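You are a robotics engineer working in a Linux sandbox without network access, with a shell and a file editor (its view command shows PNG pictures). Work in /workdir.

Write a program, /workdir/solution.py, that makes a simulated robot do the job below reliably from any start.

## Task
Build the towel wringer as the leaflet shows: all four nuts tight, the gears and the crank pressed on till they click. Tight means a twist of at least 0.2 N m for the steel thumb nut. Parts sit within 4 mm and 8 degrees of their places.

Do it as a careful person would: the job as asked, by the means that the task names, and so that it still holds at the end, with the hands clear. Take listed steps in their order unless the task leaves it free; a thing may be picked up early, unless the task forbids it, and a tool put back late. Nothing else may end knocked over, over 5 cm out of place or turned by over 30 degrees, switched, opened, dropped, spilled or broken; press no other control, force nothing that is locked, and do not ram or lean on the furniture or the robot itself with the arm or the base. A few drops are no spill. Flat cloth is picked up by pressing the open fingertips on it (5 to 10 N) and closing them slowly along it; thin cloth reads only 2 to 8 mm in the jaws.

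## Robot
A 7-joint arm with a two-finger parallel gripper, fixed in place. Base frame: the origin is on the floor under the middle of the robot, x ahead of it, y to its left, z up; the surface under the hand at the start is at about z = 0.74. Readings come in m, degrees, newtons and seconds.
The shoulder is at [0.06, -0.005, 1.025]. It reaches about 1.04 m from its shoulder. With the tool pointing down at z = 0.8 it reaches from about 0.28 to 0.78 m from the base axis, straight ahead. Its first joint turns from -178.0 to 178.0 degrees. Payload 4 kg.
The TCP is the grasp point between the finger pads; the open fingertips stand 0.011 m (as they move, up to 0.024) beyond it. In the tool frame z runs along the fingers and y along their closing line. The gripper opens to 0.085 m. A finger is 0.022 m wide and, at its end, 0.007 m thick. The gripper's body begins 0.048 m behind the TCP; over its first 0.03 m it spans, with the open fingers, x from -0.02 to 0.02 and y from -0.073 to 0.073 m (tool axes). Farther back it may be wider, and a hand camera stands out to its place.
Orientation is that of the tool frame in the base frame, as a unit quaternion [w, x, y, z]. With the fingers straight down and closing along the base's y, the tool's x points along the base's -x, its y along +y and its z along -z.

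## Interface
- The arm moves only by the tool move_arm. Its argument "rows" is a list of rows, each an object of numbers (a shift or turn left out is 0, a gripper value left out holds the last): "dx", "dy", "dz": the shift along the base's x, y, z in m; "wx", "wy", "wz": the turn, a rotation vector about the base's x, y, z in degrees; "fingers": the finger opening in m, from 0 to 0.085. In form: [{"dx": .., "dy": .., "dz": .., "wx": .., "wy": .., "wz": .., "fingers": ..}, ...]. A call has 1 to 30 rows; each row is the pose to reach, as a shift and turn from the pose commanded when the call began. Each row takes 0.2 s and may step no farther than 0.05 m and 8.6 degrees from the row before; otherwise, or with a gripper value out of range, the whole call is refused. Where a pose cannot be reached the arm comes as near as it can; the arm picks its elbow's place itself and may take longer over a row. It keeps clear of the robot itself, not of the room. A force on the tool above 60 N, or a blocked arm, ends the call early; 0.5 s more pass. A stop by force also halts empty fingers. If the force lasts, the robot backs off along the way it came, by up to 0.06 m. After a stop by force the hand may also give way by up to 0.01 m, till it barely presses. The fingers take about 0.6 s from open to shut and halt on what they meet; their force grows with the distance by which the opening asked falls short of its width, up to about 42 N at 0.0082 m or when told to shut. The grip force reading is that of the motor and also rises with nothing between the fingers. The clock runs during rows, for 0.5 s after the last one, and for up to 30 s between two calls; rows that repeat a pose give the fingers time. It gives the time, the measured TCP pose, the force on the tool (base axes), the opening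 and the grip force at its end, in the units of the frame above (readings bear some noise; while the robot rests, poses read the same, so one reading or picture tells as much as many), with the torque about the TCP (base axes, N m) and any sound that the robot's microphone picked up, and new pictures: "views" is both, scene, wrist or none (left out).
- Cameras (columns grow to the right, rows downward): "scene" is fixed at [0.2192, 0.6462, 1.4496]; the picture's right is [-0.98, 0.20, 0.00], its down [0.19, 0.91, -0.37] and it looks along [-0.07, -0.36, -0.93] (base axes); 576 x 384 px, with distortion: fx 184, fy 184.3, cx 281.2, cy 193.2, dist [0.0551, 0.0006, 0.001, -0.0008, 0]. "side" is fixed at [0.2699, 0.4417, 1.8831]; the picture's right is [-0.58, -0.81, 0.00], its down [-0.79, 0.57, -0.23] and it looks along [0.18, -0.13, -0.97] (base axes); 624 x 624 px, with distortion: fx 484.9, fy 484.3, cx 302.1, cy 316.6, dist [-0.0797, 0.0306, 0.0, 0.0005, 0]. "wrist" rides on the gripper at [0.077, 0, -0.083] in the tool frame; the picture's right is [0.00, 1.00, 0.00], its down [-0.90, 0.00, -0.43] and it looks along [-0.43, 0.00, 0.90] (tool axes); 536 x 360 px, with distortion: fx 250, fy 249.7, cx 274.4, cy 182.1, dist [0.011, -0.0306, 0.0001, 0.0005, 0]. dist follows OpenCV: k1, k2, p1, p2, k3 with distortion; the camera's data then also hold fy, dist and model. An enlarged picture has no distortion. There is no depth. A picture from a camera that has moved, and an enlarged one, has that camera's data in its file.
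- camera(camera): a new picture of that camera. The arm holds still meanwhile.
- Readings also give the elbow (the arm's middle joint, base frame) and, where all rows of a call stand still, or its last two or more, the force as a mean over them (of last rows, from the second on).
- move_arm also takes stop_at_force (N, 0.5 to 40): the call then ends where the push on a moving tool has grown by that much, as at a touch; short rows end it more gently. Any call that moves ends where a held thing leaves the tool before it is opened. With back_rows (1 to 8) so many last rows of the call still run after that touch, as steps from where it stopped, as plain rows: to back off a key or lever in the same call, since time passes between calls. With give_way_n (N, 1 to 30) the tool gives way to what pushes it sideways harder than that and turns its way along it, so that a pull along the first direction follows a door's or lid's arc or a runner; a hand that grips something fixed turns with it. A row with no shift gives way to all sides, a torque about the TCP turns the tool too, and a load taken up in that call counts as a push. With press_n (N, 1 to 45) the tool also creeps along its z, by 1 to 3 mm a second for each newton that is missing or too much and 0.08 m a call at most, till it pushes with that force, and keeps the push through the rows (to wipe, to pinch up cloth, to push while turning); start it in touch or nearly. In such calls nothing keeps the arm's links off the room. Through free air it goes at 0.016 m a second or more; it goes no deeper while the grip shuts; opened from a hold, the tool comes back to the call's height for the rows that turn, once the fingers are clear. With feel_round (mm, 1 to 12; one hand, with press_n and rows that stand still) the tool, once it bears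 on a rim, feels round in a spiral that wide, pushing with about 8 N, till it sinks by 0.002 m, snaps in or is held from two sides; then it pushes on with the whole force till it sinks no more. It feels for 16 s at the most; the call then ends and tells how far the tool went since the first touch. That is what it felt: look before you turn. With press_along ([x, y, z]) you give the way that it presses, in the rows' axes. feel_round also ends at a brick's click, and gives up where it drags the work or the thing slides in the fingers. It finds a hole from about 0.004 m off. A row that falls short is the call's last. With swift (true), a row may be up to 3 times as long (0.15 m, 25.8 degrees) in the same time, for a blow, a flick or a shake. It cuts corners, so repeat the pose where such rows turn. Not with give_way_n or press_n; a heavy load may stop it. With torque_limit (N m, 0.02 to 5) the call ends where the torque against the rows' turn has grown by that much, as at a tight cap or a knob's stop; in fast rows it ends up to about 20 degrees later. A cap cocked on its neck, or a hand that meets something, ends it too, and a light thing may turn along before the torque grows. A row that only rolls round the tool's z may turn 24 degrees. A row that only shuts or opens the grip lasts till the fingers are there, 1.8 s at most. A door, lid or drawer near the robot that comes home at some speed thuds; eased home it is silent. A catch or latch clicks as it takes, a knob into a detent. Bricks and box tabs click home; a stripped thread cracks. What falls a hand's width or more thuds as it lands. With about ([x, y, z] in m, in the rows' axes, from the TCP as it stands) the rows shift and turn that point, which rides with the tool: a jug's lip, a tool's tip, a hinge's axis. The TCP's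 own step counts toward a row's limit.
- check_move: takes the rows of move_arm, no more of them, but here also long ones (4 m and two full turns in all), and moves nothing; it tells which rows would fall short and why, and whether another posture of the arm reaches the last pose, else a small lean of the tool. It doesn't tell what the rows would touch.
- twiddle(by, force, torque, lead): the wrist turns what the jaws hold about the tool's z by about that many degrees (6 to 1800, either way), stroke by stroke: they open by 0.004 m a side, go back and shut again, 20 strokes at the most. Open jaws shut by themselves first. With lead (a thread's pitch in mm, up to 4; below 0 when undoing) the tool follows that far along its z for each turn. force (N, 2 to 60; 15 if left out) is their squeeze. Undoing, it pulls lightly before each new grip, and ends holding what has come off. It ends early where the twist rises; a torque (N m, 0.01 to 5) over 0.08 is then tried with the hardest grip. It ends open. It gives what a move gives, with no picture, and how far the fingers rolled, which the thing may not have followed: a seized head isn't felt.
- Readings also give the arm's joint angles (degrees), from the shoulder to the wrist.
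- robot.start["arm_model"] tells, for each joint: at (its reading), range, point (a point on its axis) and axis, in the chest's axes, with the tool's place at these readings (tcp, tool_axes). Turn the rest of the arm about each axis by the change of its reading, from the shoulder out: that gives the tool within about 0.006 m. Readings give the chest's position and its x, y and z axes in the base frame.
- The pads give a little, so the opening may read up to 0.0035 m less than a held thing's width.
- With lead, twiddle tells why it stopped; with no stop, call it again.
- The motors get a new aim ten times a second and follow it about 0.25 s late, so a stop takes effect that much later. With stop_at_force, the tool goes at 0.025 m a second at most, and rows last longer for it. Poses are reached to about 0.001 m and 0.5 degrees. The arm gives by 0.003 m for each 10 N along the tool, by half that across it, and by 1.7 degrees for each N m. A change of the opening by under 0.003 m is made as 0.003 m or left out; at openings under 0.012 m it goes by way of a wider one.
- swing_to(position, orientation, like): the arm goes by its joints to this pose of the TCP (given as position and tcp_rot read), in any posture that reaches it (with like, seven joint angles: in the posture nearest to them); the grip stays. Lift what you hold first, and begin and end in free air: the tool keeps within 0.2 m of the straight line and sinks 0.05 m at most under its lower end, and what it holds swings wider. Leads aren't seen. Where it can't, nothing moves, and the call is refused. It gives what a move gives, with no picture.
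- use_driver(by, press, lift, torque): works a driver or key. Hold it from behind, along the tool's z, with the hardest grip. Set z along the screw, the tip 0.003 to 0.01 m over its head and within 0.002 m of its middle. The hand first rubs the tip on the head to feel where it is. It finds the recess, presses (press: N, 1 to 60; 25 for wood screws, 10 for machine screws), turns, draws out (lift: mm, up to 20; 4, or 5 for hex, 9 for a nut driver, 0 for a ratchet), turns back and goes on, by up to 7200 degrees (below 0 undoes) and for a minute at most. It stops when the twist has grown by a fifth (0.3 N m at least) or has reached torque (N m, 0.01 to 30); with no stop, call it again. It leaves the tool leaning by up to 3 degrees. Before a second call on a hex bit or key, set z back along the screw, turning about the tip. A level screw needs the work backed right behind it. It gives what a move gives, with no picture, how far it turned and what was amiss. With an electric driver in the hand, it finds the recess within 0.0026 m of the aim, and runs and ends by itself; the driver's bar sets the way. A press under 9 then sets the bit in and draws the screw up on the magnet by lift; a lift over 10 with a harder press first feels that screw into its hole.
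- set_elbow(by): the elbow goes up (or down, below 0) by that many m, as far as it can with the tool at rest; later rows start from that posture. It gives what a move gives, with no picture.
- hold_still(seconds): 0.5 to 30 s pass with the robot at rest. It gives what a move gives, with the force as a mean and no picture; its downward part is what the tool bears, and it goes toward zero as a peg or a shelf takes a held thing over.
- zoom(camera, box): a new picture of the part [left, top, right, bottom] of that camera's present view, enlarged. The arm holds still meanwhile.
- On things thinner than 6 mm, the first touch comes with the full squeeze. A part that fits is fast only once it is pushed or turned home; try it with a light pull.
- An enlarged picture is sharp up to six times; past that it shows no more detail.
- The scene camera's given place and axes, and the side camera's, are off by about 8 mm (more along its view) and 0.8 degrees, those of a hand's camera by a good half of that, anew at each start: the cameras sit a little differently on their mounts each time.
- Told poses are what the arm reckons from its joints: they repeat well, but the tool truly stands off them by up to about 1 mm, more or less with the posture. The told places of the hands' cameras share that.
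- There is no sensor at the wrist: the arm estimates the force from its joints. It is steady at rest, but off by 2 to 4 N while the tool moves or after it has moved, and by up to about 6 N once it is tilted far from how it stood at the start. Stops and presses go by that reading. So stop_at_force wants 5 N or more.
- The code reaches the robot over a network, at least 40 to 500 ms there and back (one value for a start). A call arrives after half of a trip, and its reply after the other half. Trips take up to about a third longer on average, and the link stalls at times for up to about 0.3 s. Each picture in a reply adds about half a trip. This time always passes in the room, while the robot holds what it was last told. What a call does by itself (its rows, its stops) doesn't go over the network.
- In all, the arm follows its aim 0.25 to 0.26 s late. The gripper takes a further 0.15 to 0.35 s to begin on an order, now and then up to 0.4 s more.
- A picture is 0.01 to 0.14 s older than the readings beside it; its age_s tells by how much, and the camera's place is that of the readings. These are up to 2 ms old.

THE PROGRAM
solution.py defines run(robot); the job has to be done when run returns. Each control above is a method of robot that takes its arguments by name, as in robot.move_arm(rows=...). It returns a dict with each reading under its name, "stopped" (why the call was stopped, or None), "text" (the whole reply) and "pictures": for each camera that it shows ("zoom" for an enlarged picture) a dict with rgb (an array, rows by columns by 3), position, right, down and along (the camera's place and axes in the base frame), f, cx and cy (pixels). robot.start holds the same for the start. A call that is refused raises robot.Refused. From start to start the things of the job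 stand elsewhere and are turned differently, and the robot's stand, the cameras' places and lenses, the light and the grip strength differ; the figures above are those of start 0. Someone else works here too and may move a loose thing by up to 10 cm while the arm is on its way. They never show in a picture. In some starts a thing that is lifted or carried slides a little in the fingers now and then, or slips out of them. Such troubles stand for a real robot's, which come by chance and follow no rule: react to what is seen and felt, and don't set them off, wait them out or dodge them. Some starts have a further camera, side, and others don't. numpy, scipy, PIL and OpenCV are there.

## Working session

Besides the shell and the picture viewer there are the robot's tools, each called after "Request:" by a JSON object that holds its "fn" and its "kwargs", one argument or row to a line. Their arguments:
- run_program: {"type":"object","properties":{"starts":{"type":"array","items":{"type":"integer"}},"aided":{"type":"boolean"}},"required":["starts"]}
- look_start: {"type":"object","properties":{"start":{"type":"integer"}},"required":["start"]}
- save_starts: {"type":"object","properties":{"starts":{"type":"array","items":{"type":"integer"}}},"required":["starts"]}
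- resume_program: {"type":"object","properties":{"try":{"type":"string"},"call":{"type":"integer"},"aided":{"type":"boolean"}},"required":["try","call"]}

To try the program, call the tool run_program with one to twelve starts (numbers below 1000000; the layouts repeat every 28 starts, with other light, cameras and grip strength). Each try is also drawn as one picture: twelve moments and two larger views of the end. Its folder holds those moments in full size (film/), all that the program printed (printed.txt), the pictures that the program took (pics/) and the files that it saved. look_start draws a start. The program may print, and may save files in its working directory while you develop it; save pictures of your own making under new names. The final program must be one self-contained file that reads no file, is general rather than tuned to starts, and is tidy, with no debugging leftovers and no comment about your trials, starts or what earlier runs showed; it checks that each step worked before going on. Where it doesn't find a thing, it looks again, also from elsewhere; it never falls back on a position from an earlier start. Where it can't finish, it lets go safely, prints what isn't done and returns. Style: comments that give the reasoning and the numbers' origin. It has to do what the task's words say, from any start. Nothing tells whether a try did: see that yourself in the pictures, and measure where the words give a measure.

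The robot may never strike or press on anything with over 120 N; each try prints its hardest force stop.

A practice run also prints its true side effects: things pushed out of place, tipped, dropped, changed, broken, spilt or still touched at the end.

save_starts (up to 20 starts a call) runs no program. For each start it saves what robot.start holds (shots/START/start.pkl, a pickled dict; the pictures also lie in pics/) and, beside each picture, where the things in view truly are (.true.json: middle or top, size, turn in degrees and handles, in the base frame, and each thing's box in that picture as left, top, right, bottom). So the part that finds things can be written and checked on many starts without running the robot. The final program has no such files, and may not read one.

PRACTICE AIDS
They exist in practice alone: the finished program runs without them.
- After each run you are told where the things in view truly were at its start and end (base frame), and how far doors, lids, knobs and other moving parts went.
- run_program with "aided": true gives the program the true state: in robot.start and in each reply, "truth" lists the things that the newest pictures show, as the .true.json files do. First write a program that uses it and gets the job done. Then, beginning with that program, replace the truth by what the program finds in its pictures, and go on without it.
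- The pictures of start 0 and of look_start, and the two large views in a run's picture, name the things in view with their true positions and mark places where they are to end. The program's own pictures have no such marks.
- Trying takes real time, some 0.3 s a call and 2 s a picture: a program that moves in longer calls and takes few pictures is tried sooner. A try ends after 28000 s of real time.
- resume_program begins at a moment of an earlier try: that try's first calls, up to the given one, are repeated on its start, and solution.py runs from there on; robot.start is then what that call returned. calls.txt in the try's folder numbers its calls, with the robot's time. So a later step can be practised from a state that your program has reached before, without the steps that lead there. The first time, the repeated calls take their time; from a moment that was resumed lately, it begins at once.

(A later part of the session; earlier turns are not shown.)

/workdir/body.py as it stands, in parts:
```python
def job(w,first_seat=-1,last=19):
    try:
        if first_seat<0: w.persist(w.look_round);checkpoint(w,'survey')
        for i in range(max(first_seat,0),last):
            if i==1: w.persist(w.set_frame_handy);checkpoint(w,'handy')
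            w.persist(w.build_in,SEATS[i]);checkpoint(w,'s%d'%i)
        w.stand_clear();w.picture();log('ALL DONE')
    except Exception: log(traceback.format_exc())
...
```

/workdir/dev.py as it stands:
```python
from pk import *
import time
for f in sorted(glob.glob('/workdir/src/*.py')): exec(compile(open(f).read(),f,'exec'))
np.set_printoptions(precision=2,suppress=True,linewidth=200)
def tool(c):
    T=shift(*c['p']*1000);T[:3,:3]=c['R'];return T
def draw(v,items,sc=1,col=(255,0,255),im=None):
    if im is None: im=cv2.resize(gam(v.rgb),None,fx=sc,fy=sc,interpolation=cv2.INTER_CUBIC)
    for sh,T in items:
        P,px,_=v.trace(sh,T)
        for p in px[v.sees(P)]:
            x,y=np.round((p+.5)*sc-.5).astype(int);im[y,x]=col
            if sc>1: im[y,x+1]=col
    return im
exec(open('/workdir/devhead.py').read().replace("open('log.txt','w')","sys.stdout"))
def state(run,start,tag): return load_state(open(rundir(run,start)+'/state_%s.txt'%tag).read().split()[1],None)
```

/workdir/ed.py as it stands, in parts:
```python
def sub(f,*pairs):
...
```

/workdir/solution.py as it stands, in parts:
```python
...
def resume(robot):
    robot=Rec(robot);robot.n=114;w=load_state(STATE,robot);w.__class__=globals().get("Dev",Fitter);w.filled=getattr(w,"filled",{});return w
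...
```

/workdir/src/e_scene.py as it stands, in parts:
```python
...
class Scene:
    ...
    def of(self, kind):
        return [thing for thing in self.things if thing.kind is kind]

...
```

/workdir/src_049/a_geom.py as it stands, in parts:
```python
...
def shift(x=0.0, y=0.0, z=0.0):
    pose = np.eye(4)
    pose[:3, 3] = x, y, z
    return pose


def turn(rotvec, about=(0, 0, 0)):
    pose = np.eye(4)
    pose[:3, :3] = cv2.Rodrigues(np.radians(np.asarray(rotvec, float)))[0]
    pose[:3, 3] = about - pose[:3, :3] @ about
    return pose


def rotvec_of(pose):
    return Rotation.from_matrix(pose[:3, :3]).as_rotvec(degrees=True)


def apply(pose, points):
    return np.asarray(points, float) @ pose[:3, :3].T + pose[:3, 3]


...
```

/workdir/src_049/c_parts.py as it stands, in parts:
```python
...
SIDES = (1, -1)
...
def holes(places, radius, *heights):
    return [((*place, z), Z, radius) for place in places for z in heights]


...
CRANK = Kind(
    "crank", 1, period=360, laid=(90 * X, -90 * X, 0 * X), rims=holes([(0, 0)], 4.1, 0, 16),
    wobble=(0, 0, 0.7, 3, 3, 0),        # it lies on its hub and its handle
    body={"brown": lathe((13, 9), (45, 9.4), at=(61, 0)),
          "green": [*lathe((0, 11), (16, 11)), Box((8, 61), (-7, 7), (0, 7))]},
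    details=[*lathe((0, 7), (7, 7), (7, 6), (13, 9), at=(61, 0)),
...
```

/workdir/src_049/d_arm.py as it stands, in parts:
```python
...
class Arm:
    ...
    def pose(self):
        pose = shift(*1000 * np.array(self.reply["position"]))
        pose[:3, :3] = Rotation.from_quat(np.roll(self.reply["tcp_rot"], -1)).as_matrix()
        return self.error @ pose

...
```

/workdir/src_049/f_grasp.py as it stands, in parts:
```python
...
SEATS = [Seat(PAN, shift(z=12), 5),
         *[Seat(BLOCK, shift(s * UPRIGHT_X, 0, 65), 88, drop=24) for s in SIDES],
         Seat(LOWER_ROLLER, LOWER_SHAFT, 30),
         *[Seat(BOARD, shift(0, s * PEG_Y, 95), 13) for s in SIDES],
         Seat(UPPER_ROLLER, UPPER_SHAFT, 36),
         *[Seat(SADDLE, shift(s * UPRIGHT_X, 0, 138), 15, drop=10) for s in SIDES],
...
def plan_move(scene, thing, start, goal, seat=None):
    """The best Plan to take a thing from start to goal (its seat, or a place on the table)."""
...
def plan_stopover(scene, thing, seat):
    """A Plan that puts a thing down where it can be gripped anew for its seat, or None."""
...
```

```bash
cd /workdir && cat src/d_arm.py; cat dry.py dry.sh; cat body.py devhead.py; cat ed.py
```

```text
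# ---------------------------------------------------------------------------------------------
# The arm and the hand.
# ---------------------------------------------------------------------------------------------

# The lengths follow from robot.start["arm_model"]; the limits are its ranges less a reserve.
SHOULDER = np.array([60.0, 0.0, 1025.0])
UPPER_ARM, OFFSET, FOREARM, WRIST_TO_TCP = 420.8, 11.8, 314.3, 309.5
LINKS = (0 * Z, UPPER_ARM * Z - OFFSET * Y, OFFSET * Y, FOREARM * Z, 0 * Z, WRIST_TO_TCP * Z, 0 * Z)
JOINT_AXES = (Z, Y, -Z, Y, -Z, Y, -Z)
JOINT_LIMITS = np.array([93, 120, 170, 140, 167, 112, 167])     # the first: short of the mast
STRAIGHTEST_ELBOW = 12
STEEPEST_UPPER_ARM = 6      # upright, the first and third joints wander against each other

# The hand camera's nominal pose in the tool frame, for choosing where to look from.
CAMERA = from_axes(Y, (-0.903, 0, -0.429), (-0.429, 0, 0.903), (77, 0, -83))
FINGERS_DOWN = turn(180 * X)
WIDE_OPEN = 85


class Trouble(Exception):
    """A step did not work out; the message tells what was seen or felt."""


def fingertip(opening):
    """How far the fingertips stand beyond the TCP: they swing on links 57 mm long."""
    return 24 - 57.15 * (0.9945 - np.sqrt(1 - ((opening / 2 - 6) / 57.15) ** 2))


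@lru_cache(maxsize=None)
def finger_shape(opening):
    tip, half = fingertip(opening), opening / 2
    return Shape([*mirrored((-11, 11), (half, half + 7.5), (tip - 38, tip)),
                  *mirrored((-8, 8), (half + 7, half + 15), (tip - 38, tip - 6)),
                  *mirrored((-14, 14), (half + 1, half + 32), (tip - 64, tip - 36)),
                  *mirrored((-20, 20), (0.6 * half, 62 + 0.13 * opening), (-110, tip - 59)),
                  slab(20, 40, -110, -68)], step=5)


# The gripping faces of the open fingers, as the camera shows them.
PAD_FACES = Shape(mirrored((-11, 11), (42.85, 42.9), (-26.5, 10.9)), step=1)

# The gripper's base, the wrist, and the camera housings on it.
WRIST_SHAPE = Shape([*lathe((-90, 39), (-135, 39), (-135, 48), (-360, 48)),
                     Box((38, 100), (-13, 13), (-130, -80)), Box((38, 80), (-47, 47), (-176, -137)),
                     Box((-58, -37), (-20, 20), (-136, -80))], step=10)
# The forearm's lower half, in axes at the wrist; the rest of the arm stays above all things.
FOREARM_SHAPE = Shape(lathe((-180, 56), (-30, 48)), step=15)


def chain(joints):
    """The pose before each joint, and last the tool's."""
    poses = [shift(*SHOULDER)]
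    for angle, axis, link in zip(joints, JOINT_AXES, LINKS):
        poses.append(poses[-1] @ turn(angle * axis) @ shift(*link))
    return poses[:-1] + [poses[-1] @ turn(180 * Z)]


def tool_pose(joints):
    return chain(joints)[-1]


def pose_error(joints, offsets):
    """What takes a told pose to the true one, if the joints stand offsets past their readings."""
    return tool_pose(joints + offsets) @ inv(tool_pose(joints))


def allowed(joints):
    # Bent the other way, the wrist is kept near straight: getting farther takes a wide sweep.
    return (np.all(np.abs(joints) <= JOINT_LIMITS) and joints[1] > STEEPEST_UPPER_ARM
            and joints[3] > STRAIGHTEST_ELBOW and joints[5] > -45)


def reach_for(wrist):
    """The bearing and the shoulder's and elbow's angles that bring the wrist nearest to a point."""
    way = wrist - SHOULDER
    cos = np.clip((way @ way - UPPER_ARM ** 2 - FOREARM ** 2) / (2 * UPPER_ARM * FOREARM), -1, 1)
    shoulder = (heading((way[2], norm(way[:2])))
                - heading((UPPER_ARM + FOREARM * cos, FOREARM * np.sqrt(1 - cos ** 2))))
    return heading(way), shoulder, np.degrees(np.arccos(cos))


def posture(pose, bend=1):
    """Joint angles for a tool pose, elbow up and wrist bent to the side bend; None if none."""
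    bearing, shoulder, elbow = reach_for(apply(pose, -WRIST_TO_TCP * Z))
    rest = (turn(bearing * Z) @ turn((shoulder + elbow) * Y))[:3, :3].T @ pose[:3, :3]
    joints = np.array([bearing, shoulder, 0, elbow, -heading(bend * rest[:, 2]),
                       bend * angle_between(rest[:, 2], Z), heading(bend * rest[2])])
    return joints if allowed(joints) else None


def strain(joints):
    """How awkward a posture is: near a limit, with a stretched elbow or a straight wrist."""
    return (np.sum((joints / JOINT_LIMITS) ** 8) + max(0, 1.6 - joints[3] / 25)
            + max(0, 3 - abs(joints[5]) / 8) + 3 * (joints[5] < 0))


def best_posture(pose):
    """The posture with the wrist bent the usual way, else the other one, else None."""
    usual = posture(pose)
    return posture(pose, -1) if usual is None else usual


def follows(joints, poses):
    """Whether the arm gets from a posture (or None) through near poses with no joint leaping."""
    for pose in poses if joints is not None else ():
        before, joints = joints, posture(pose, np.sign(joints[5]) or 1)
        if joints is None or np.abs(joints - before).max() > 50:
            return False
    return joints is not None


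def between(start, end, step, turn_step=8.0):
    """Poses evenly spaced on the straight way after start, up to end."""
    move, rotvec = end[:3, 3] - start[:3, 3], rotvec_of(end @ inv(start))
    count = max(1, int(np.ceil(max(norm(move) / step, norm(rotvec) / turn_step))))
    return [shift(*move * k / count) @ turn(rotvec * k / count, start[:3, 3]) @ start
            for k in range(1, count + 1)]


def sweep(start, end):
    """Postures 2.5 degrees apart on the line in the joints from start to end."""
    return np.linspace(start, end, 2 + int(np.abs(end - start).max() / 2.5))


class Arm:
    """The robot's calls, in mm and poses.

    Rows count from the pose last commanded, which is not told, and round which the arm scatters
    by 0.3 mm. It is kept in aim: taken from the reading where the robot has set it itself, and
    then bettered by the mean of further readings.
    """

    def __init__(self, robot):
        self.robot, self.reply = robot, robot.start
        self.offsets = np.zeros(7)      # by how much the joints truly stand beyond their readings
        self.aim, self.readings = self.pose, 1
        self.clicked = False            # whether a click has been heard since this was last reset

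    @property
    def error(self):
        return pose_error(self.joints, self.offsets)

    @property
    def pose(self):
        pose = shift(*1000 * np.array(self.reply["position"]))
        pose[:3, :3] = Rotation.from_quat(np.roll(self.reply["tcp_rot"], -1)).as_matrix()
        return self.error @ pose

    @property
    def joints(self):
        return np.array(self.reply["joint angles"])

    @property
    def opening(self):
        return 1000 * self.reply["width"]

    def call(self, name, **arguments):
        """Make a call that moves the arm; gives why it was stopped, or None."""
        try:
            self.reply = getattr(self.robot, name)(**arguments)
        except self.robot.Refused as refusal:
            raise Trouble(f"{name} was refused: {refusal}") from None
        self.aim, self.readings = self.pose, 1
        self.clicked |= any(word in str(self.reply.get("heard")) for word in ("snap", "click"))
        return self.reply["stopped"]

    def trim(self):
        """Count the last reading toward aim; the tool must stand free."""
        self.readings = min(self.readings + 1, 4)
        miss = np.r_[(self.pose - self.aim)[:3, 3], rotvec_of(self.pose @ inv(self.aim))]
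        miss /= self.readings
        self.aim = shift(*miss[:3]) @ turn(miss[3:], self.aim[:3, 3]) @ self.aim

    def follow(self, poses, opening=None, **options):
        for done in range(0, len(poses), 30):
            start, *part = inv(self.error) @ [self.aim, *poses[done:done + 30]]     # as told
            rows, readings = [], self.readings
            for pose in part:
                values = np.r_[(pose - start)[:3, 3] / 1000, rotvec_of(pose @ inv(start))]
                rows.append(dict(zip(("dx", "dy", "dz", "wx", "wy", "wz"), values.tolist())))
                if opening is not None:
                    rows[-1]["fingers"] = float(min(opening, WIDE_OPEN)) / 1000
            if self.call("move_arm", rows=rows, **options):
                break
            if set(options) <= {"stop_at_force", "torque_limit"}:
                self.aim, self.readings = self.error @ part[-1], readings
        return self.reply["stopped"]

    def move(self, pose, step=30, turn_step=8.0, **options):
        """Go straight to a pose, step mm a row; the last row is doubled to let the arm settle."""
        return self.follow(between(self.aim, pose, step, turn_step) + [pose], **options)

    def grip(self, opening):
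        self.follow([self.aim], opening)

    def swing(self, joints, halvings=4):
        """Go to a posture on a line in the joints."""
        poses = [tool_pose(step) for step in sweep(self.joints, joints)]
        stray = np.array([pose[:3, 3] for pose in poses])
        stray -= np.linspace(stray[0], stray[-1], len(stray))
        # swing_to keeps to that line only where the tool neither strays nor dips much on it.
        if norm(stray, axis=1).max() < 150 and stray[:, 2].min() > -35:
            quaternion = np.roll(Rotation.from_matrix(poses[-1][:3, :3]).as_quat(), 1)
            with contextlib.suppress(Trouble):
                return self.call("swing_to", position=(poses[-1][:3, 3] / 1000).tolist(),
                                 orientation=quaternion.tolist(), like=joints.tolist())
        if halvings:
            return (self.swing((self.joints + joints) / 2, halvings - 1)
                    or self.swing(joints, halvings - 1))
        # Rows take the tool the same way, but let the elbow wander, so they do short pieces only.
        return self.follow([pose for start, end in zip([self.aim] + poses[1:], poses[1:])
                            for pose in between(start, end, 30)] + poses[-1:])
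# offline dry run: python dry.py START... ; kinematic fake robot, vision stubbed
exec(open('/workdir/dev.py').read())
import traceback
OUT=[]
def log(*a): OUT.append(' '.join(str(x) for x in a))
REAL=np.array([[-175,175],[-126,126],[-175,175],[2,145],[-175,175],[-117,117],[-175,175]],float)
def ik(q,T):
    q=q.copy()
    for it in range(25):
        P=tool_pose(q);e=np.r_[(T-P)[:3,3]/5,rotvec_of(T@inv(P))]
        if norm(e)<.01:break
        pose=shift(*SHOULDER);J=[]
        for a,ax,l in zip(q,(Z,Y,-Z,Y,-Z,Y,-Z),(0,UPPER_ARM,0,FOREARM,0,WRIST_TO_TCP,0)):
            d=pose[:3,:3]@ax;J.append(np.r_[np.radians(np.cross(d,P[:3,3]-pose[:3,3]))/5,d]);pose=pose@turn(a*ax)@shift(z=l)
        J=np.array(J).T
        for _ in range(2):
            dq=J.T@np.linalg.solve(J@J.T+1e-3*np.eye(6),e)
            out=(q+dq<REAL[:,0])&(q<=REAL[:,0])|(q+dq>REAL[:,1])&(q>=REAL[:,1])
            if not out.any():break
            J[:,out]=0
        q=np.clip(q+dq*min(1,15/np.abs(dq).max()),*REAL.T)
    return q,norm(e)
FA=Shape(lathe((-50,60),(100,60),(314,48)),step=15)
class Fake:
    class Refused(Exception):pass
    def __init__(s,w): s.w=w;s.q,_=ik(w.arm.joints,w.arm.aim);s.T=w.arm.aim;s.width=w.arm.opening;s.n=0;s.t=0;s.pics=0;s.t0=0
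    def reply(s,stopped=None,**k):
        s.n+=1;s.t+=.8
        F=chain(s.q)[3]@turn(s.q[3]*Y)
        if apply(F,FA.corners)[:,2].min()<1040:
            g=gap([(FA,F)],s.w.scene.bodies(s.w.held),40)
            if g<25: log('!! forearm %.0f'%g,s.q.round())
        return dict(position=(s.T[:3,3]/1000).tolist(),tcp_rot=np.roll(Rotation.from_matrix(s.T[:3,:3]).as_quat(),1).tolist(),width=s.width/1000,stopped=stopped,wrist_force=[0,0,0],torque=[0,0,0],**{'joint angles':s.q.tolist()},**k)
    def check(s,Ts,what):
        w=s.w;sc=w.scene;b=sc.bounds;sc.bounds=None
        skip=[w.held]+sc.of(BOARD)*('draw_near' in [f.name for f in traceback.extract_stack()])+[t for t in sc.things if t.kind is NUT and norm(t.centre-Ts[-1][:3,3])<25]+[sc.frame]*(abs(s.width-72)<.1)
        r=min(sc.room(hand_bodies(T,s.width),*skip,enough=1) for T in Ts);sc.bounds=b
        if r<0.2: log('!! hand touches %.1f'%r,what,[f.name for f in traceback.extract_stack()[-9:-3]])
    def move_arm(s,rows,**k):
        T0=s.T;Ts=[];prev=T0
        for r in rows:
            T=shift(*[1000*r[a] for a in('dx','dy','dz')])@turn([r[a] for a in('wx','wy','wz')],T0[:3,3])@T0
            d=rotvec_of(inv(prev)@T)
            if norm((T-prev)[:3,3])>50 or (norm(d)>8.6 and not(norm(d[:2])<.5 and norm(d)<=24)): raise s.Refused('long row')
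            q,e=ik(s.q,T);prev=T
            if np.abs(q-s.q).max()>45: log('!! joint jump',s.q.round(),q.round())
            s.q=q
            if e>.3:
                s.T=tool_pose(q);log('!! short',q.round(),[f.name for f in traceback.extract_stack()[-9:-3]]);return s.reply('short')
            s.T=T;Ts.append(T)
            if 'fingers' in r:
                s.width=1000*r['fingers']
                if s.width==0:
                    s.width=72 if 'slide_frame' in [f.name for f in traceback.extract_stack()] else s.w.want
        if rows[-1].get('fingers',1)>0: s.check(Ts,'rows')
        return s.reply(heard='snap' if 'press_n' in k else '')
    def swing_to(s,position,orientation,like):
        like=np.array(like);s.check([tool_pose(q) for q in np.linspace(s.q,like,12)],'swing')
        s.q=like;s.T=tool_pose(like);return s.reply()
    def twiddle(s,**k): return s.reply('tight')
class V:
    def __init__(s): s.hand=[];s.eye=np.zeros(3)
def fit(views,shape,pose,*a,**k):
    return pose,.6
def matches_of(*a):return []
def scan(*a):return []
def likeness(*a):return 1
class Dry(Fitter):
    def picture(s,*a): s.robot.pics+=1;return V()
    def take(s,plan): s.want=plan.grasp.width;return super().take(plan)
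    def survey(s,*a,**k): log('!! survey')
def checkpoint(w,tag): log('==',tag,w.robot.n,'cpu %.0f'%(time.time()-w.t0));w.states[tag]=dump_state_(w)
def dump_state_(w):
    st=w.states;w.states=None;c=w.__class__;w.__class__=Fitter
    try: return dump_state(w)
    finally: w.states=st;w.__class__=c
def make(w):
    w.__class__=Dry;w.arm.readings=1;w.arm.clicked=False
    if not isinstance(getattr(w.scene,'bounds',None),ConvexHull): w.scene.fence()
    for k,v in DEFAULTS.items():
        if not hasattr(w,k): setattr(w,k,v)
    w.robot=w.arm.robot=Fake(w);w.t0=time.time();w.states={};w.filled=w.filled or {};return w
DEFAULTS={'filled':None}
def surveyed(n): return make(state(12 if n==26 else 26 if n<5 else 27 if n<16 else 28,n,'survey'))
def at(n,tag): return make(load_state(pickle.load(open('/workdir/dry/%d.pkl'%n,'rb'))[tag],None))
exec(open('/workdir/body.py').read());exec(open('/workdir/top.py').read())
if sys.argv[0].endswith('dry.py'):
    os.makedirs('/workdir/dry',exist_ok=True)
    for n in map(int,sys.argv[1:]):
        OUT.clear();w=surveyed(n);job(w,0)
        open('/workdir/dry/%d.txt'%n,'w').write('\n'.join(OUT));pickle.dump(w.states,open('/workdir/dry/%d.pkl'%n,'wb'))
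        last='';print('#### start',n,'calls',w.robot.n,'pics',w.robot.pics,'cpu %.0f'%(time.time()-w.t0),'stopovers',sum(l.startswith('stopover') for l in OUT),'vias',sum(l.startswith('route 2') for l in OUT),'ALL DONE' in OUT[-1]);seen=set()
        for l in OUT:
            if l.startswith('=='):last=l.split()[1]
            if l.startswith(('!!','TROUBLE','NOT','slide')) and (last,l[:14]) not in seen: print('  after',last,l[:170]);seen.add((last,l[:14]))
            if l.startswith('Traceback') and 'Trouble:' not in l: print(l[-700:])
        sys.stdout.flush()
cd /workdir; export OMP_NUM_THREADS=1 OPENBLAS_NUM_THREADS=1
L=${*:-$(seq 0 27)}
echo $L | tr ' ' '\n' | xargs -P 2 -I{} sh -c 'python dry.py {} > dry/{}.out 2>&1'
for n in $L; do cat dry/$n.out; done
def job(w,first_seat=-1,last=19):
    try:
        if first_seat<0: w.persist(w.look_round);checkpoint(w,'survey')
        for i in range(max(first_seat,0),last):
            if i==1: w.persist(w.set_frame_handy);checkpoint(w,'handy')
            w.persist(w.build_in,SEATS[i]);checkpoint(w,'s%d'%i)
        w.stand_clear();w.picture();log('ALL DONE')
    except Exception: log(traceback.format_exc())
def run(robot): job(Fitter(Rec(robot)))


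# ---- development only ----
import pickle, time, traceback
np.set_printoptions(precision=2,suppress=True,linewidth=220)
LOG=open('log.txt','w')
def log(*a): print(*a,file=LOG,flush=True)
SKIP=('stopped','text','time_s','position','tcp_rot','wrist_force','torque','width','grasp_force','elbow','chest position','chest axes','truth','pictures',"joints allow a turn about the tool's z of",'arm_model','joint angles')
class Rec:
    def __init__(s,r): s.r=r;s.start=r.start;s.Refused=r.Refused;s.n=0;s.meta=[];s.last=r.start;s.t0=time.time()
    def __getattr__(s,name):
        def f(**kw):
            s.n+=1;k={a:(len(b) if a=='rows' else np.round(b,2).tolist() if isinstance(b,(list,float)) else b) for a,b in kw.items() if a not in('position','orientation','camera','box')}
            try: r=getattr(s.r,name)(**kw)
            except s.Refused as e: log('  #%d'%s.n,name,k,'REFUSED',e);raise
            if name in('camera','zoom'):
                c={a:b for a,b in list(r['pictures'].values())[0].items() if a!='rgb'}
                c.update(q=np.array(s.last['joint angles']),p=np.array(s.last['position']),R=Rotation.from_quat(np.roll(s.last['tcp_rot'],-1)).as_matrix(),width=s.last['width'],truth=r.get('truth'),call=s.n,name=name)
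                s.meta.append(c);pickle.dump(s.meta,open('meta.pkl','wb'));log('  #%d'%s.n,name,'pic',len(s.meta)-1)
            else:
                s.last=r
                log('  #%d'%s.n,name,k,'t',r['time_s'],np.array(r['position'])*1e3,'F',r['wrist_force'],'w %.1f'%(r['width']*1e3),r['grasp_force'],'q',np.round(r['joint angles']).astype(int).tolist(),r['stopped'] or '',{a:b for a,b in r.items() if a not in SKIP} or '')
            return r
        return f
import base64, io, zlib
NAMED={k.name:k for k in KINDS};NAMED.update({'fx'+k.name:s for k,s in FIXTURES.items()});NAMED.update({'seat%d'%i:s for i,s in enumerate(SEATS)})
def dump_state(w):
    class P(pickle.Pickler):
        def persistent_id(s,o):
            if o is w.robot:return 'robot'
            if isinstance(o,type) and globals().get(o.__name__) is o and o.__module__==Thing.__module__:return 'cls'+o.__name__
            for n,k in NAMED.items():
                if k is o:return n
    w.lens.rgb=None
    b=io.BytesIO();P(b).dump(w);return base64.b64encode(zlib.compress(b.getvalue())).decode()
def load_state(s,robot):
    class U(pickle.Unpickler):
        def persistent_load(s,n):return robot if n=='robot' else globals().get(n[3:],Fitter) if n.startswith('cls') else NAMED[n]
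    w=U(io.BytesIO(zlib.decompress(base64.b64decode(s)))).load()
    if not hasattr(w.arm,'offsets'):w.arm.offsets=np.zeros(7)
    w.arm.clicked=False
    for t in w.scene.things:t.barred=getattr(t,'barred',[])
    return w
def checkpoint(w,tag):
    open('state_%s.txt'%tag,'w').write('%d %s'%(w.robot.n,dump_state(w)));log('== checkpoint',tag,'call',w.robot.n,'real %.0f'%(time.time()-w.robot.t0))
def sub(f,*pairs):
    p='/workdir/src/'+f if not f.startswith('/') else f
    import glob
    p=glob.glob(p+'*')[0];s=open(p).read()
    for a,b in zip(pairs[::2],pairs[1::2]):
        if isinstance(a,tuple):
            i=s.index(a[0]);j=s.index(a[1],i) if a[1] else len(s);s=s[:i]+b+s[j:]
        else:
            assert s.count(a)==1,(s.count(a),a);s=s.replace(a,b)
    open(p,'w').write(s)
```

```bash
cd /workdir && cat > e.py <<'EOF'
from ed import sub
sub('c_','''    "crank", 1, period=360, laid=(90 * X, -90 * X, 0 * X), rims=holes([(0, 0)], 4.1, 0, 16),
    wobble=(0, 0, 0.7, 3, 3, 0),        # it lies on its hub and its handle
''','''    "crank", 1, period=360, rims=holes([(0, 0)], 4.1, 0, 16), wobble=(0, 0, 0.7, 3, 3, 0),
    # On its side it slopes by 1.5 degrees, since its handle is thinner than its hub.
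    laid=[rotvec_of(turn(1.5 * Y) @ turn(s * 90 * X)) for s in SIDES] + [0 * X],
''')
sub('f_','18.5, (8, 4, 1), 1)','18.5, (8, 4, 1, -2), 1)',
'''            if len(options) == 6 or len(costs) == 16:''','''            if len(options) == 6 or options and len(costs) >= 16:''')
EOF
python e.py && cat > t.py <<'EOF'
exec(open('dev.py').read())
def log(*a):pass
w=state(50,133,'s17');sc=w.scene;t=sc.of(CRANK)[0];seat=SEATS[18];goal=sc.frame.pose@seat.pose
print(t.pose, CRANK.rests[0], CRANK.rests[1])
rng=np.random.default_rng(0)
P0=t.pose
for trial in range(4):
  t.pose=P0
  for k in range(5):
    t0=time.time()
    if plan_move(sc,t,t.pose,goal,seat): print('  direct');break
    p=plan_stopover(sc,t,seat)
    if not p: print('  NONE');break
    S=p.place.pose;print('  stop',S[:3,3],S[2],p.grasp.point,p.grasp.pose[:3,2],'%.1f s'%(time.time()-t0))
    t.pose=shift(*rng.normal(0,(1,1,.5)))@turn(rng.normal(0,(.7,.7,2)),apply(S,CRANK.shape.centre))@S
  print()
EOF
python t.py
```

```text
[[  0.69   0.03  -0.72 523.04]
 [ -0.72  -0.02  -0.69 286.17]
 [ -0.03   1.     0.   751.84]
 [  0.     0.     0.     1.  ]] [[ 1.    0.03  0.    0.  ]
 [-0.    0.   -1.    0.  ]
 [-0.03  1.    0.   11.  ]
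 [ 0.    0.    0.    1.  ]] [[ 1.   -0.03  0.    0.  ]
 [ 0.    0.    1.    0.  ]
 [-0.03 -1.    0.   11.  ]
 [ 0.    0.    0.    1.  ]]
  stop [559.57 143.25 740.21] [  0.     0.     1.   740.21] [61.  0. 30.] [ 0.   -0.71 -0.71] 1.3 s
  direct

  stop [559.57 143.25 740.21] [  0.     0.     1.   740.21] [61.  0. 30.] [ 0.   -0.71 -0.71] 1.3 s
  direct

  stop [559.57 143.25 740.21] [  0.     0.     1.   740.21] [61.  0. 30.] [ 0.   -0.71 -0.71] 1.3 s
  direct

  stop [559.57 143.25 740.21] [  0.     0.     1.   740.21] [61.  0. 30.] [ 0.   -0.71 -0.71] 1.2 s
  direct
```

```bash
cd /workdir && cat res.py; cat > rbody.py <<'EOF'
def run(robot): job(resume(robot),18,19)
EOF
python res.py 50 133 s17; cat ev.sh lg.sh
```

```text
import sys,glob
# usage: res.py run start tag  -> builds solution.py that resumes there
d=glob.glob('/workdir/runs/%03d_start%s*'%(int(sys.argv[1]),sys.argv[2]))[0]
n,s=open(d+'/state_%s.txt'%sys.argv[3]).read().split()
src=''.join(open(f).read() for f in sorted(glob.glob('/workdir/src/*.py'))+['/workdir/devhead.py','/workdir/body.py'])
src+='\nSTATE=%r\ndef resume(robot):\n    robot=Rec(robot);robot.n=%s;w=load_state(STATE,robot);w.__class__=globals().get("Dev",Fitter);w.filled=getattr(w,"filled",{});return w\n'%(s,n)+open('/workdir/rbody.py').read()
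open('/workdir/solution.py','w').write(src);compile(src,'s','exec');print(d.split('/')[-1],n)
050_start133 714
# usage: ev.sh run : events per start
for d in /workdir/runs/$(printf %03d $1)_start*; do echo "#### $(basename $d) $(grep -c SLID $d/log.txt) slid"; awk '/^== checkpoint/{last=$3} /^take /{n=$2" "$3} /TROUBLE|NOT SEATED|SLID|FELT|ALL DONE|Error|^slide|frame again|crack|thud|left the tool|missing \[.+\]|REFUSED|leant/{l=$0; gsub(/ +/," ",l); if(l~/left the tool/) l=$1" "$2" LEFT THE TOOL"; if(l~/REFUSED/) l=$1" "$2" REFUSED"; if($0~/thud/) l=l" THUD"; if($0~/crack/) l=$1" CRACK"; print "  "NR" >"last" ("n") "substr(l,1,120)}' $d/log.txt; done
# usage: lg.sh run [start] : compact log
d=$(ls -d /workdir/runs/$(printf %03d $1)_start${2:-*} | head -1)
sed -E "s/ q \[[^]]*\]//; s/move_arm/mv/; s/'stop_at_force'/saf/; s/\{'rows': /{/; s/\{'like': [^}]*\}//; s/.mean force.: \[[^]]*\]//; s/; the commanded pose is now the measured one.*//; s/the force on the tool changed.*/touch/; s/ +/ /g" $d/log.txt | cut -c1-${W:-200}
```

Request:
{"fn": "resume_program", "kwargs": {
  "try": "050_start133",
  "call": 714
}}

```text
start 133: the program ran to its end; ended at 1946 s after 51 calls; force stops 0; side effects: none; picture: runs/055_start133/film.png
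truly, at the start (base frame, m): wringer frame middle [0.328, 0.439, 0.841], turned -45.0 degrees; drip pan middle [0.201, 0.344, 0.751], turned -58.0 degrees; bearing block middle [0.553, 0.423, 0.753], turned -51.0 degrees; pressure saddle middle [0.39, 0.586, 0.752], turned 81.0 degrees; coil spring middle [0.579, 0.186, 0.753], turned -93.0 degrees; bearing block middle [0.468, 0.161, 0.753], turned -100.0 degrees; pressure saddle middle [0.492, 0.035, 0.752], turned -174.0 degrees; coil spring middle [0.387, 0.144, 0.753], turned 163.0 degrees; lower roller middle [0.019, 0.525, 0.768], turned -138.0 degrees; upper roller middle [0.073, 0.586, 0.768], turned -138.0 degrees; feed board middle [0.147, 0.678, 0.762], turned -64.0 degrees; feed board middle [0.215, 0.711, 0.762], turned -64.0 degrees; bridge middle [0.655, 0.271, 0.762], turned -41.0 degrees; steel thumb nut middle [0.573, 0.496, 0.747], turned -84.0 degrees; steel thumb nut middle [0.417, 0.25, 0.747], turned 141.0 degrees; steel thumb nut middle [0.309, 0.176, 0.747], turned -136.0 degrees
truly, at the end (base frame, m): wringer frame middle [0.328, 0.44, 0.841], turned -45.0 degrees; drip pan middle [0.328, 0.438, 0.763], turned 135.0 degrees; bearing block middle [0.399, 0.37, 0.818], turned -44.0 degrees; pressure saddle middle [0.256, 0.51, 0.89], turned 135.0 degrees; coil spring middle [0.399, 0.37, 0.905], turned -37.0 degrees; bearing block middle [0.256, 0.51, 0.818], turned -44.0 degrees; pressure saddle middle [0.399, 0.37, 0.89], turned -45.0 degrees; coil spring middle [0.255, 0.509, 0.905], turned 178.0 degrees; lower roller middle [0.337, 0.43, 0.823], turned -134.0 degrees; upper roller middle [0.331, 0.437, 0.866], turned -135.0 degrees; feed board middle [0.282, 0.392, 0.839],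 turned -44.0 degrees; feed board middle [0.374, 0.487, 0.839], turned -44.0 degrees; bridge middle [0.328, 0.44, 0.924], turned -45.0 degrees; steel thumb nut middle [0.276, 0.53, 0.935], turned -71.0 degrees; steel thumb nut middle [0.379, 0.349, 0.935], turned 160.0 degrees; steel thumb nut middle [0.237, 0.49, 0.935], turned -133.0 degrees
```

```bash
cd /workdir && W=170 sh lg.sh 55 133 | grep -vE 'zoom|camera' | tail -60
```

```text
 #723 mv {5, saf: 20} t 1845.3 [531.7 208.9 776.2] F [0.9, 1.2, -2.5] w 18.7 33.8 
feel [0. 0. 8.] left -0.2
 #724 mv {3, saf: 15} t 1847.5 [531.6 208.8 806.1] F [-0.2, 1.7, -3.1] w 18.7 34.1 
hold [-0.2 -0.1 -0.2] [ 0.2 -0.2 0.2] 0.76 [ 0. -0.2 0.9] [ 0. -3.2 0.1] 0.58
route 1 69.99999999999977
 #726 mv {2} t 1849.6 [531.7 208.6 810. ] F [-0.5, 1.1, -3.2] w 18.7 34.0 
 #727 swing_to REFUSED it found no way there; nothing moved
 #728 swing_to t 1857.3 [558.2 234.7 849.3] F [-1.0, 0.7, -0.9] w 18.7 33.5 
 #729 swing_to t 1863.1 [505.8 109. 817.6] F [-0.6, 2.1, -1.4] w 18.7 33.6 
 #730 mv {3, saf: 15} t 1865.0 [505.8 109.5 796.4] F [-1.3, 1.3, -0.4] w 18.7 33.5 
 #731 mv {8, saf: 7} t 1867.4 [506.2 109.6 787.6] F [-1.4, 0.0, 1.7] w 18.7 34.3 
feel [ -0. -0. -10.5] left 1.3
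 #732 mv {1} t 1868.8 [506.3 109.6 786.4] F [-1.2, -0.1, -0.6] w 27.3 0.1 {}
 #733 mv {4, saf: 15} t 1871.4 [506. 109.3 826.1] F [-2.4, -0.3, -0.4] w 27.3 0.0 
close_up crank [559.77 143.84 740.56] [0.2 0.59 0.35] [ 0.27 -0.34 0.05] 0.74 0.76
take crank 1.9 [531.06 135.49 768.35] [-1.46 0. 28.38] [ 0.26 0. -0.97] 14.0 0
 #735 mv {1} t 1873.2 [505.8 109.7 826.9] F [-2.4, -0.8, -1.0] w 36.4 0.0 {}
route 1 130.00000000000023
 #736 mv {4} t 1874.8 [506. 109.4 870.2] F [-0.8, -0.3, -0.2] w 36.4 0.1 
 #737 swing_to t 1883.0 [574.2 148. 870.1] F [-1.2, -0.5, -1.6] w 36.4 0.1 
 #738 mv {5, saf: 15} t 1885.9 [574.7 148.1 821.7] F [0.0, 0.2, 1.2] w 36.4 0.1 
close_up crank [559.08 143.58 740.27] [-0.69 -0.25 -0.29] [-0.34 0.92 0.17] 0.75 0.74
 #740 mv {3, saf: 15} t 1888.2 [570. 146.9 801.6] F [-0.3, 1.0, 1.8] w 36.4 0.0 
 #741 mv {10, saf: 7} t 1890.9 [560.4 144.8 768.2] F [1.0, -0.1, 1.6] w 36.4 0.0 
feel [ -9.04 -2.57 -33.71] left -0.0
close_up crank [558.9 143.93 740.02] [-0.19 0.34 -0.24] [ 0.54 -0.05 -0.06] 0.66 0.65
 #743 mv {1} t 1892.9 [560.7 144.9 768.6] F [1.0, -0.3, 1.6] w 22.1 33.8 {}
gripped crank 22.1 [ 0.23 -0.13 0.6 ]
 #744 mv {5, saf: 20} t 1894.6 [561. 145.1 776.2] F [-0.1, 0.2, 0.2] w 22.1 34.4 
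feel [0. 0. 8.] left -0.1
 #745 mv {3, saf: 15} t 1896.8 [560.9 144.9 806.5] F [0.4, 0.3, 0.7] w 22.1 33.6 
hold [-0.3 -0.1 -0.1] [0.3 0.1 0.3] 0.68 [-0.1 -0.1 -0.1] [0.3 2.8 0.2] 0.56
route 1 129.9999999999999
 #747 mv {5} t 1899.7 [561.2 145.3 870.4] F [0.6, -0.4, 1.4] w 22.1 34.0 
 #748 swing_to t 1910.5 [472.5 297.7 869.9] F [0.0, -1.4, -0.7] w 22.1 33.5 
 #749 mv {5, saf: 15} t 1913.3 [472.2 297.4 824.2] F [-0.6, 0.4, 0.3] w 22.1 34.1 
 #750 mv {3, saf: 15} t 1915.0 [459.4 310.5 824.6] F [-1.2, 0.1, -0.6] w 22.1 33.7 
hold [-0.1 -0.1 0.3] [ 0.4 0.4 -0. ] 0.59 [ 0.2 -0.1 -0. ] [ 0.2 4. -0.1] 0.51
frame [-0.09 0.02] [-0.] 0.58 93
 #752 mv {2, saf: 15} t 1917.3 [453.9 315.9 824.3] F [-1.5, -0.2, -0.3] w 22.1 33.3 
hold [-0.1 0. 0.5] [ 0.4 0.3 -0. ] 0.59 [-0.1 0. 0. ] [ 0.2 2.9 -0.2] 0.51
frame [-0.1 0.26] [0.02] 0.64 99
 #754 mv {2, saf: 15} t 1919.6 [453.3 317.4 824. ] F [-1.8, -0.2, -0.2] w 22.1 33.7 
 #755 mv {11, saf: 7} t 1922.6 [446.6 323.4 824.2] F [-1.5, -2.4, -2.0] w 22.1 33.8 
feel [-6.53 6.42 -0. ] left 0.3
 #756 mv {4, saf: 7} t 1924.2 [442.2 327.8 824.3] F [-1.4, -1.1, 0.0] w 22.1 34.0 
feel [-4.77 4.68 -0. ] left 0.8
 #757 mv {7, saf: 7} t 1926.3 [438.2 331.4 823.8] F [0.3, -2.6, -0.7] w 22.1 33.4 {'heard': 'snap'}
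feel [-3.9 3.83 -0. ] left 0.8
slid to -1.4 of -1.5
 #758 mv {10, 'press_n': 10, 'press_along': [-0.71, 0.7, -0.0]} t 1929.1 [438.1 331.4 823.9] F [6.0, -7.8, -1.3] w 22.1 34.7 {}
 #759 mv {1} t 1930.8 [438.1 331.4 824. ] F [-0.9, 0.2, 1.2] w 30.7 0.0 {}
 #760 mv {4, saf: 15} t 1933.6 [465.4 305.2 824.1] F [-0.2, 0.2, 1.6] w 30.7 0.0 
close_up crank [418.52 350.31 823.8 ] [-0.19 -0.02 1.1 ] [-0.1 0.52 0.08] 0.71 0.58
== checkpoint s18 call 761 real 92
route 1 190.0000000000001
 #762 mv {7} t 1936.7 [465.3 305.2 930.2] F [-1.6, 2.1, 0.6] w 30.7 0.1 
 #763 swing_to t 1941.3 [427.9 307.2 964.1] F [0.1, 0.5, 2.6] w 30.7 0.0 
 #764 swing_to t 1945.7 [ 447.6 291.7 1081.2] F [0.8, 0.1, -1.3] w 30.7 0.0 
ALL DONE
```

View /workdir/runs/055_start133/film.png

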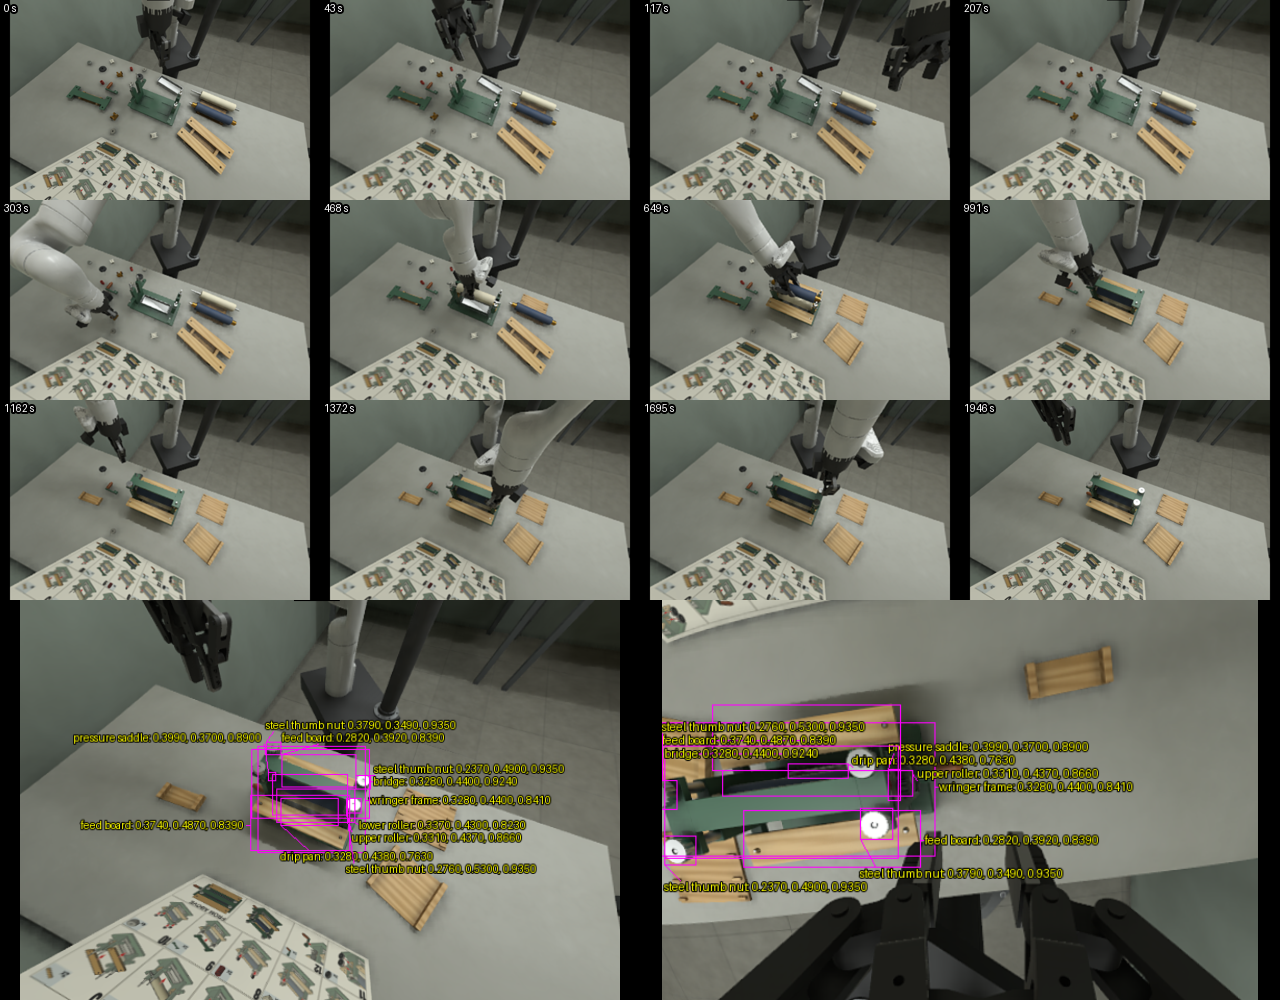

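```bash
cd /workdir && cat > rbody.py <<'EOF'
def run(robot): job(resume(robot),8,11)
EOF
python res.py 50 127 s7
```

```text
050_start127 306
```

Request:
{"fn": "resume_program", "kwargs": {
  "try": "050_start127",
  "call": 306
}}

```text
start 127: the program ran to its end; ended at 1010 s after 98 calls; force stops 0; side effects: none; picture: runs/056_start127/film.png
truly, at the start (base frame, m): wringer frame middle [0.346, 0.431, 0.841], turned -45.0 degrees; drip pan middle [0.258, 0.261, 0.751], turned -42.0 degrees; bearing block middle [0.344, 0.609, 0.753], turned -32.0 degrees; pressure saddle middle [0.478, 0.54, 0.752], turned 58.0 degrees; coil spring middle [0.443, 0.056, 0.753], turned 141.0 degrees; bearing block middle [0.715, 0.254, 0.753], turned 129.0 degrees; pressure saddle middle [0.26, 0.351, 0.752], turned -8.0 degrees; coil spring middle [0.542, 0.491, 0.753], turned 62.0 degrees; lower roller middle [0.055, 0.545, 0.768], turned -139.0 degrees; upper roller middle [0.111, 0.603, 0.768], turned -140.0 degrees; feed board middle [0.226, 0.766, 0.762], turned -63.0 degrees; feed board middle [0.294, 0.8, 0.762], turned -63.0 degrees; bridge middle [0.573, 0.266, 0.762], turned -49.0 degrees; steel thumb nut middle [0.569, 0.1, 0.747], turned 33.0 degrees; steel thumb nut middle [0.476, 0.127, 0.747], turned 64.0 degrees; steel thumb nut middle [0.406, 0.24, 0.747], turned -125.0 degrees
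truly, at the end (base frame, m): wringer frame middle [0.346, 0.431, 0.841], turned -45.0 degrees; drip pan middle [0.347, 0.432, 0.763], turned -45.0 degrees; bearing block middle [0.417, 0.361, 0.818], turned -45.0 degrees; pressure saddle middle [0.417, 0.361, 0.89], turned 135.0 degrees; coil spring middle [0.275, 0.5, 0.905], turned 177.0 degrees; bearing block middle [0.276, 0.502, 0.818], turned 135.0 degrees; pressure saddle middle [0.275, 0.502, 0.89], turned -45.0 degrees; coil spring middle [0.416, 0.36, 0.905], turned 76.0 degrees; lower roller middle [0.357, 0.421, 0.823], turned -135.0 degrees; upper roller middle [0.35, 0.429, 0.866], turned -135.0 degrees; feed board middle [0.393, 0.479, 0.839], turned -45.0 degrees; feed board middle [0.3, 0.385, 0.839], turned -45.0 degrees; bridge middle [0.573, 0.266, 0.762], turned -49.0 degrees; steel thumb nut middle [0.569, 0.1, 0.747], turned 33.0 degrees; steel thumb nut middle [0.476, 0.127, 0.747], turned 64.0 degrees; steel thumb nut middle [0.406, 0.24, 0.747], turned -125.0 degrees
```

```bash
cd /workdir && W=150 sh lg.sh 56 127 | grep -vE '^ #|^route|^feel' | head -50; cat > rbody.py <<'EOF'
def run(robot): job(resume(robot),16,19)
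EOF
python res.py 50 123 s15
```

```text
take pressure saddle 9.9 [260.94 350.51 752.2 ] [ 0. -5.71 30.6 ] [ 0. 0.26 -0.97] 20.0 6
close_up pressure saddle [260.3 350.47 740.2 ] [-0.64 -0.04 0. ] [-0. 0. -1.01] 0.02 0.00
candidate pressure saddle 0.46 [216.48 412.59 751.89]
close_up pressure saddle [216.61 406.17 761.47] [1.07 0.75 0. ] [-0. 0. 4.29] 0.46 0.84
close_up pressure saddle [216.61 406.16 761.47] [-0. -0.01 0. ] [-0. 0. -0.01] 0.44 0.86
close_up pressure saddle [216.62 406.23 761.47] [ 0.01 0.07 -0. ] [-0. 0. 0.01] 0.35 0.85
close_up pressure saddle [216.63 406.27 761.47] [ 0.01 0.04 -0. ] [-0. 0. -0.06] 0.35 0.87
lie [0.58 0.58 0.33 0.3 0.29 0.28 0.28 0.27] 0.29967836003867715 [ -0. -0. 1. 740.2]
TROUBLE it was no longer where it had been seen
take pressure saddle 15.1 [216.66 408.61 752.2 ] [ 0. -5.71 30.6 ] [ 0. 0.26 -0.97] 26.0 6
close_up pressure saddle [216.93 408.63 740.2 ] [0.27 0.02 0. ] [0. 0. 0.66] 0.67 0.56
gripped pressure saddle 22.8 [-0.52 0.26 0.81]
hold [ 0.4 0.5 -0.1] [-0.1 -0. -0.2] 0.64 [-0.4 0.6 2.5] [-0.1 1.1 0. ] 0.59
hold [-0.1 0.3 0. ] [-0. 0.1 -0.1] 0.56 [0.3 0.3 2.9] [-0. 6.6 0.1] 0.49
frame [ 0.36 -0.44] [-0.07] 0.55 202
hold [-0.2 -0.2 0.1] [-0.1 0. 0.1] 0.60 [ 0.3 -0.1 2.3] [ 0. 6.8 -0. ] 0.57
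frame [-0.23 0.43] [-0.01] 0.52 180
slid to 6.3 of 6.0
close_up pressure saddle [276.88 501.62 879. ] [ 0.02 -0.13 0.8 ] [ 0.86 -0.77 0.19] 0.66 0.92
== checkpoint s8 call 351 real 116
take spring 0.1 [542.37 489.91 753.2 ] [ 0. 0. 34.25] [ 0. 0. -1.] 14.0 0
close_up spring [542.83 490.81 740.2 ] [ 0.46 0.9 -0. ] [-0. 0. -0.01] 0.75 0.80
close_up spring [542.74 490.58 740.2 ] [-0.09 -0.23 -0. ] [-0. 0. -0.01] 0.73 0.43
gripped spring 17.6 [-0.6 0.58 0.06]
hold [ 1. -0.2 -0. ] [0. 0. 0.] 0.59 [-0. 0.3 2.6] [ -0.1 -10.6 -0. ] 0.63
hold [ 0.3 -0.3 0. ] [ 0. -0.2 0. ] 0.62 [-0.1 -0.1 2.2] [ -0.1 -10.6 -0. ] 0.60
frame [-0.16 -0.01] [0.] 0.70 131
hold [-0.1 -0. 0. ] [ 0. -0.4 0. ] 0.64 [0. 0.2 2.1] [-0.1 -9.7 -0. ] 0.59
frame [ 0.1 -0.18] [0.03] 0.66 147
slid to -0.3 of -1.5
close_up spring [417.24 358.78 892.9 ] [-0.91 -1.27 0.71] [ 0.05 -0.8 0. ] 0.81 0.65
== checkpoint s9 call 376 real 165
take spring 0.3 [443.15 55.43 753.2 ] [ 0. 0. 34.25] [ 0. 0. -1.] 14.0 0
close_up spring [443.64 55.48 740.2 ] [ 0.49 0.05 -0. ] [-0. 0. -0.01] 0.77 0.69
close_up spring [443.97 55.48 740.2 ] [ 0.33 -0.01 -0. ] [-0. 0. -0.01] 0.72 0.62
gripped spring 16.8 [-0.09 0.48 0.3 ]
hold [-0. -0.2 0. ] [0.1 0. 0. ] 0.60 [-0.2 0.2 2.7] [ -0. -13.2 -0. ] 0.57
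hold [-0. 0.2 0. ] [ 0. -0. 0.] 0.66 [-0.6 0.3 2.8] [ -0.1 -10.8 -0. ] 0.59
frame [0.19 0.19] [0.04] 0.64 163
hold [-0.1 -0. -0. ] [ 0.1 -0. 0. ] 0.63 [-0.5 0.3 6.4] [-0.1 16.8 -0. ] 0.51
frame [-0.11 0.21] [0.06] 0.64 166
slid to 0.1 of -1.5
close_up spring [276.32 500.22 892.08] [-0.51 -1.68 -0.11] [ 0.59 -1.62 0. ] 0.79 0.69
== checkpoint s10 call 402 real 210
ALL DONE
050_start123 727
```

Request:
{"fn": "resume_program", "kwargs": {
  "try": "050_start123",
  "call": 727
}}

```text
start 123: the program ran to its end; ended at 2246 s after 111 calls; force stops 0; side effects: none; picture: runs/057_start123/film.png
truly, at the start (base frame, m): wringer frame middle [0.594, 0.223, 0.841], turned -1.0 degrees; drip pan middle [0.376, 0.211, 0.751], turned 71.0 degrees; bearing block middle [0.553, -0.177, 0.753], turned -162.0 degrees; pressure saddle middle [0.352, -0.073, 0.752], turned 98.0 degrees; coil spring middle [0.546, 0.091, 0.753], turned 61.0 degrees; bearing block middle [0.712, 0.028, 0.753], turned 55.0 degrees; pressure saddle middle [0.598, 0.099, 0.752], turned 85.0 degrees; coil spring middle [0.369, -0.007, 0.753], turned 28.0 degrees; lower roller middle [0.418, 0.458, 0.768], turned 174.0 degrees; upper roller middle [0.499, 0.458, 0.768], turned 173.0 degrees; feed board middle [0.646, 0.488, 0.762], turned -87.0 degrees; feed board middle [0.722, 0.492, 0.762], turned -87.0 degrees; bridge middle [0.694, -0.135, 0.762], turned -81.0 degrees; steel thumb nut middle [0.359, 0.067, 0.747], turned 43.0 degrees; steel thumb nut middle [0.794, -0.244, 0.747], turned 144.0 degrees; steel thumb nut middle [0.399, -0.278, 0.747], turned 162.0 degrees
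truly, at the end (base frame, m): wringer frame middle [0.57, 0.194, 0.841], turned -17.0 degrees; drip pan middle [0.572, 0.192, 0.766], turned 163.0 degrees; bearing block middle [0.667, 0.164, 0.818], turned -17.0 degrees; pressure saddle middle [0.666, 0.163, 0.89], turned -17.0 degrees; coil spring middle [0.476, 0.224, 0.905], turned 131.0 degrees; bearing block middle [0.475, 0.224, 0.818], turned 163.0 degrees; pressure saddle middle [0.475, 0.223, 0.89], turned -17.0 degrees; coil spring middle [0.666, 0.164, 0.905], turned -73.0 degrees; lower roller middle [0.558, 0.198, 0.823], turned 73.0 degrees; upper roller middle [0.566, 0.194, 0.866], turned 72.0 degrees; feed board middle [0.551, 0.13, 0.839], turned 163.0 degrees; feed board middle [0.591, 0.257, 0.839], turned 162.0 degrees; bridge middle [0.57, 0.194, 0.924], turned -17.0 degrees; steel thumb nut middle [0.657, 0.137, 0.935], turned 1.0 degrees; steel thumb nut middle [0.674, 0.19, 0.935], turned 98.0 degrees; steel thumb nut middle [0.483, 0.25, 0.935], turned -157.0 degrees
```

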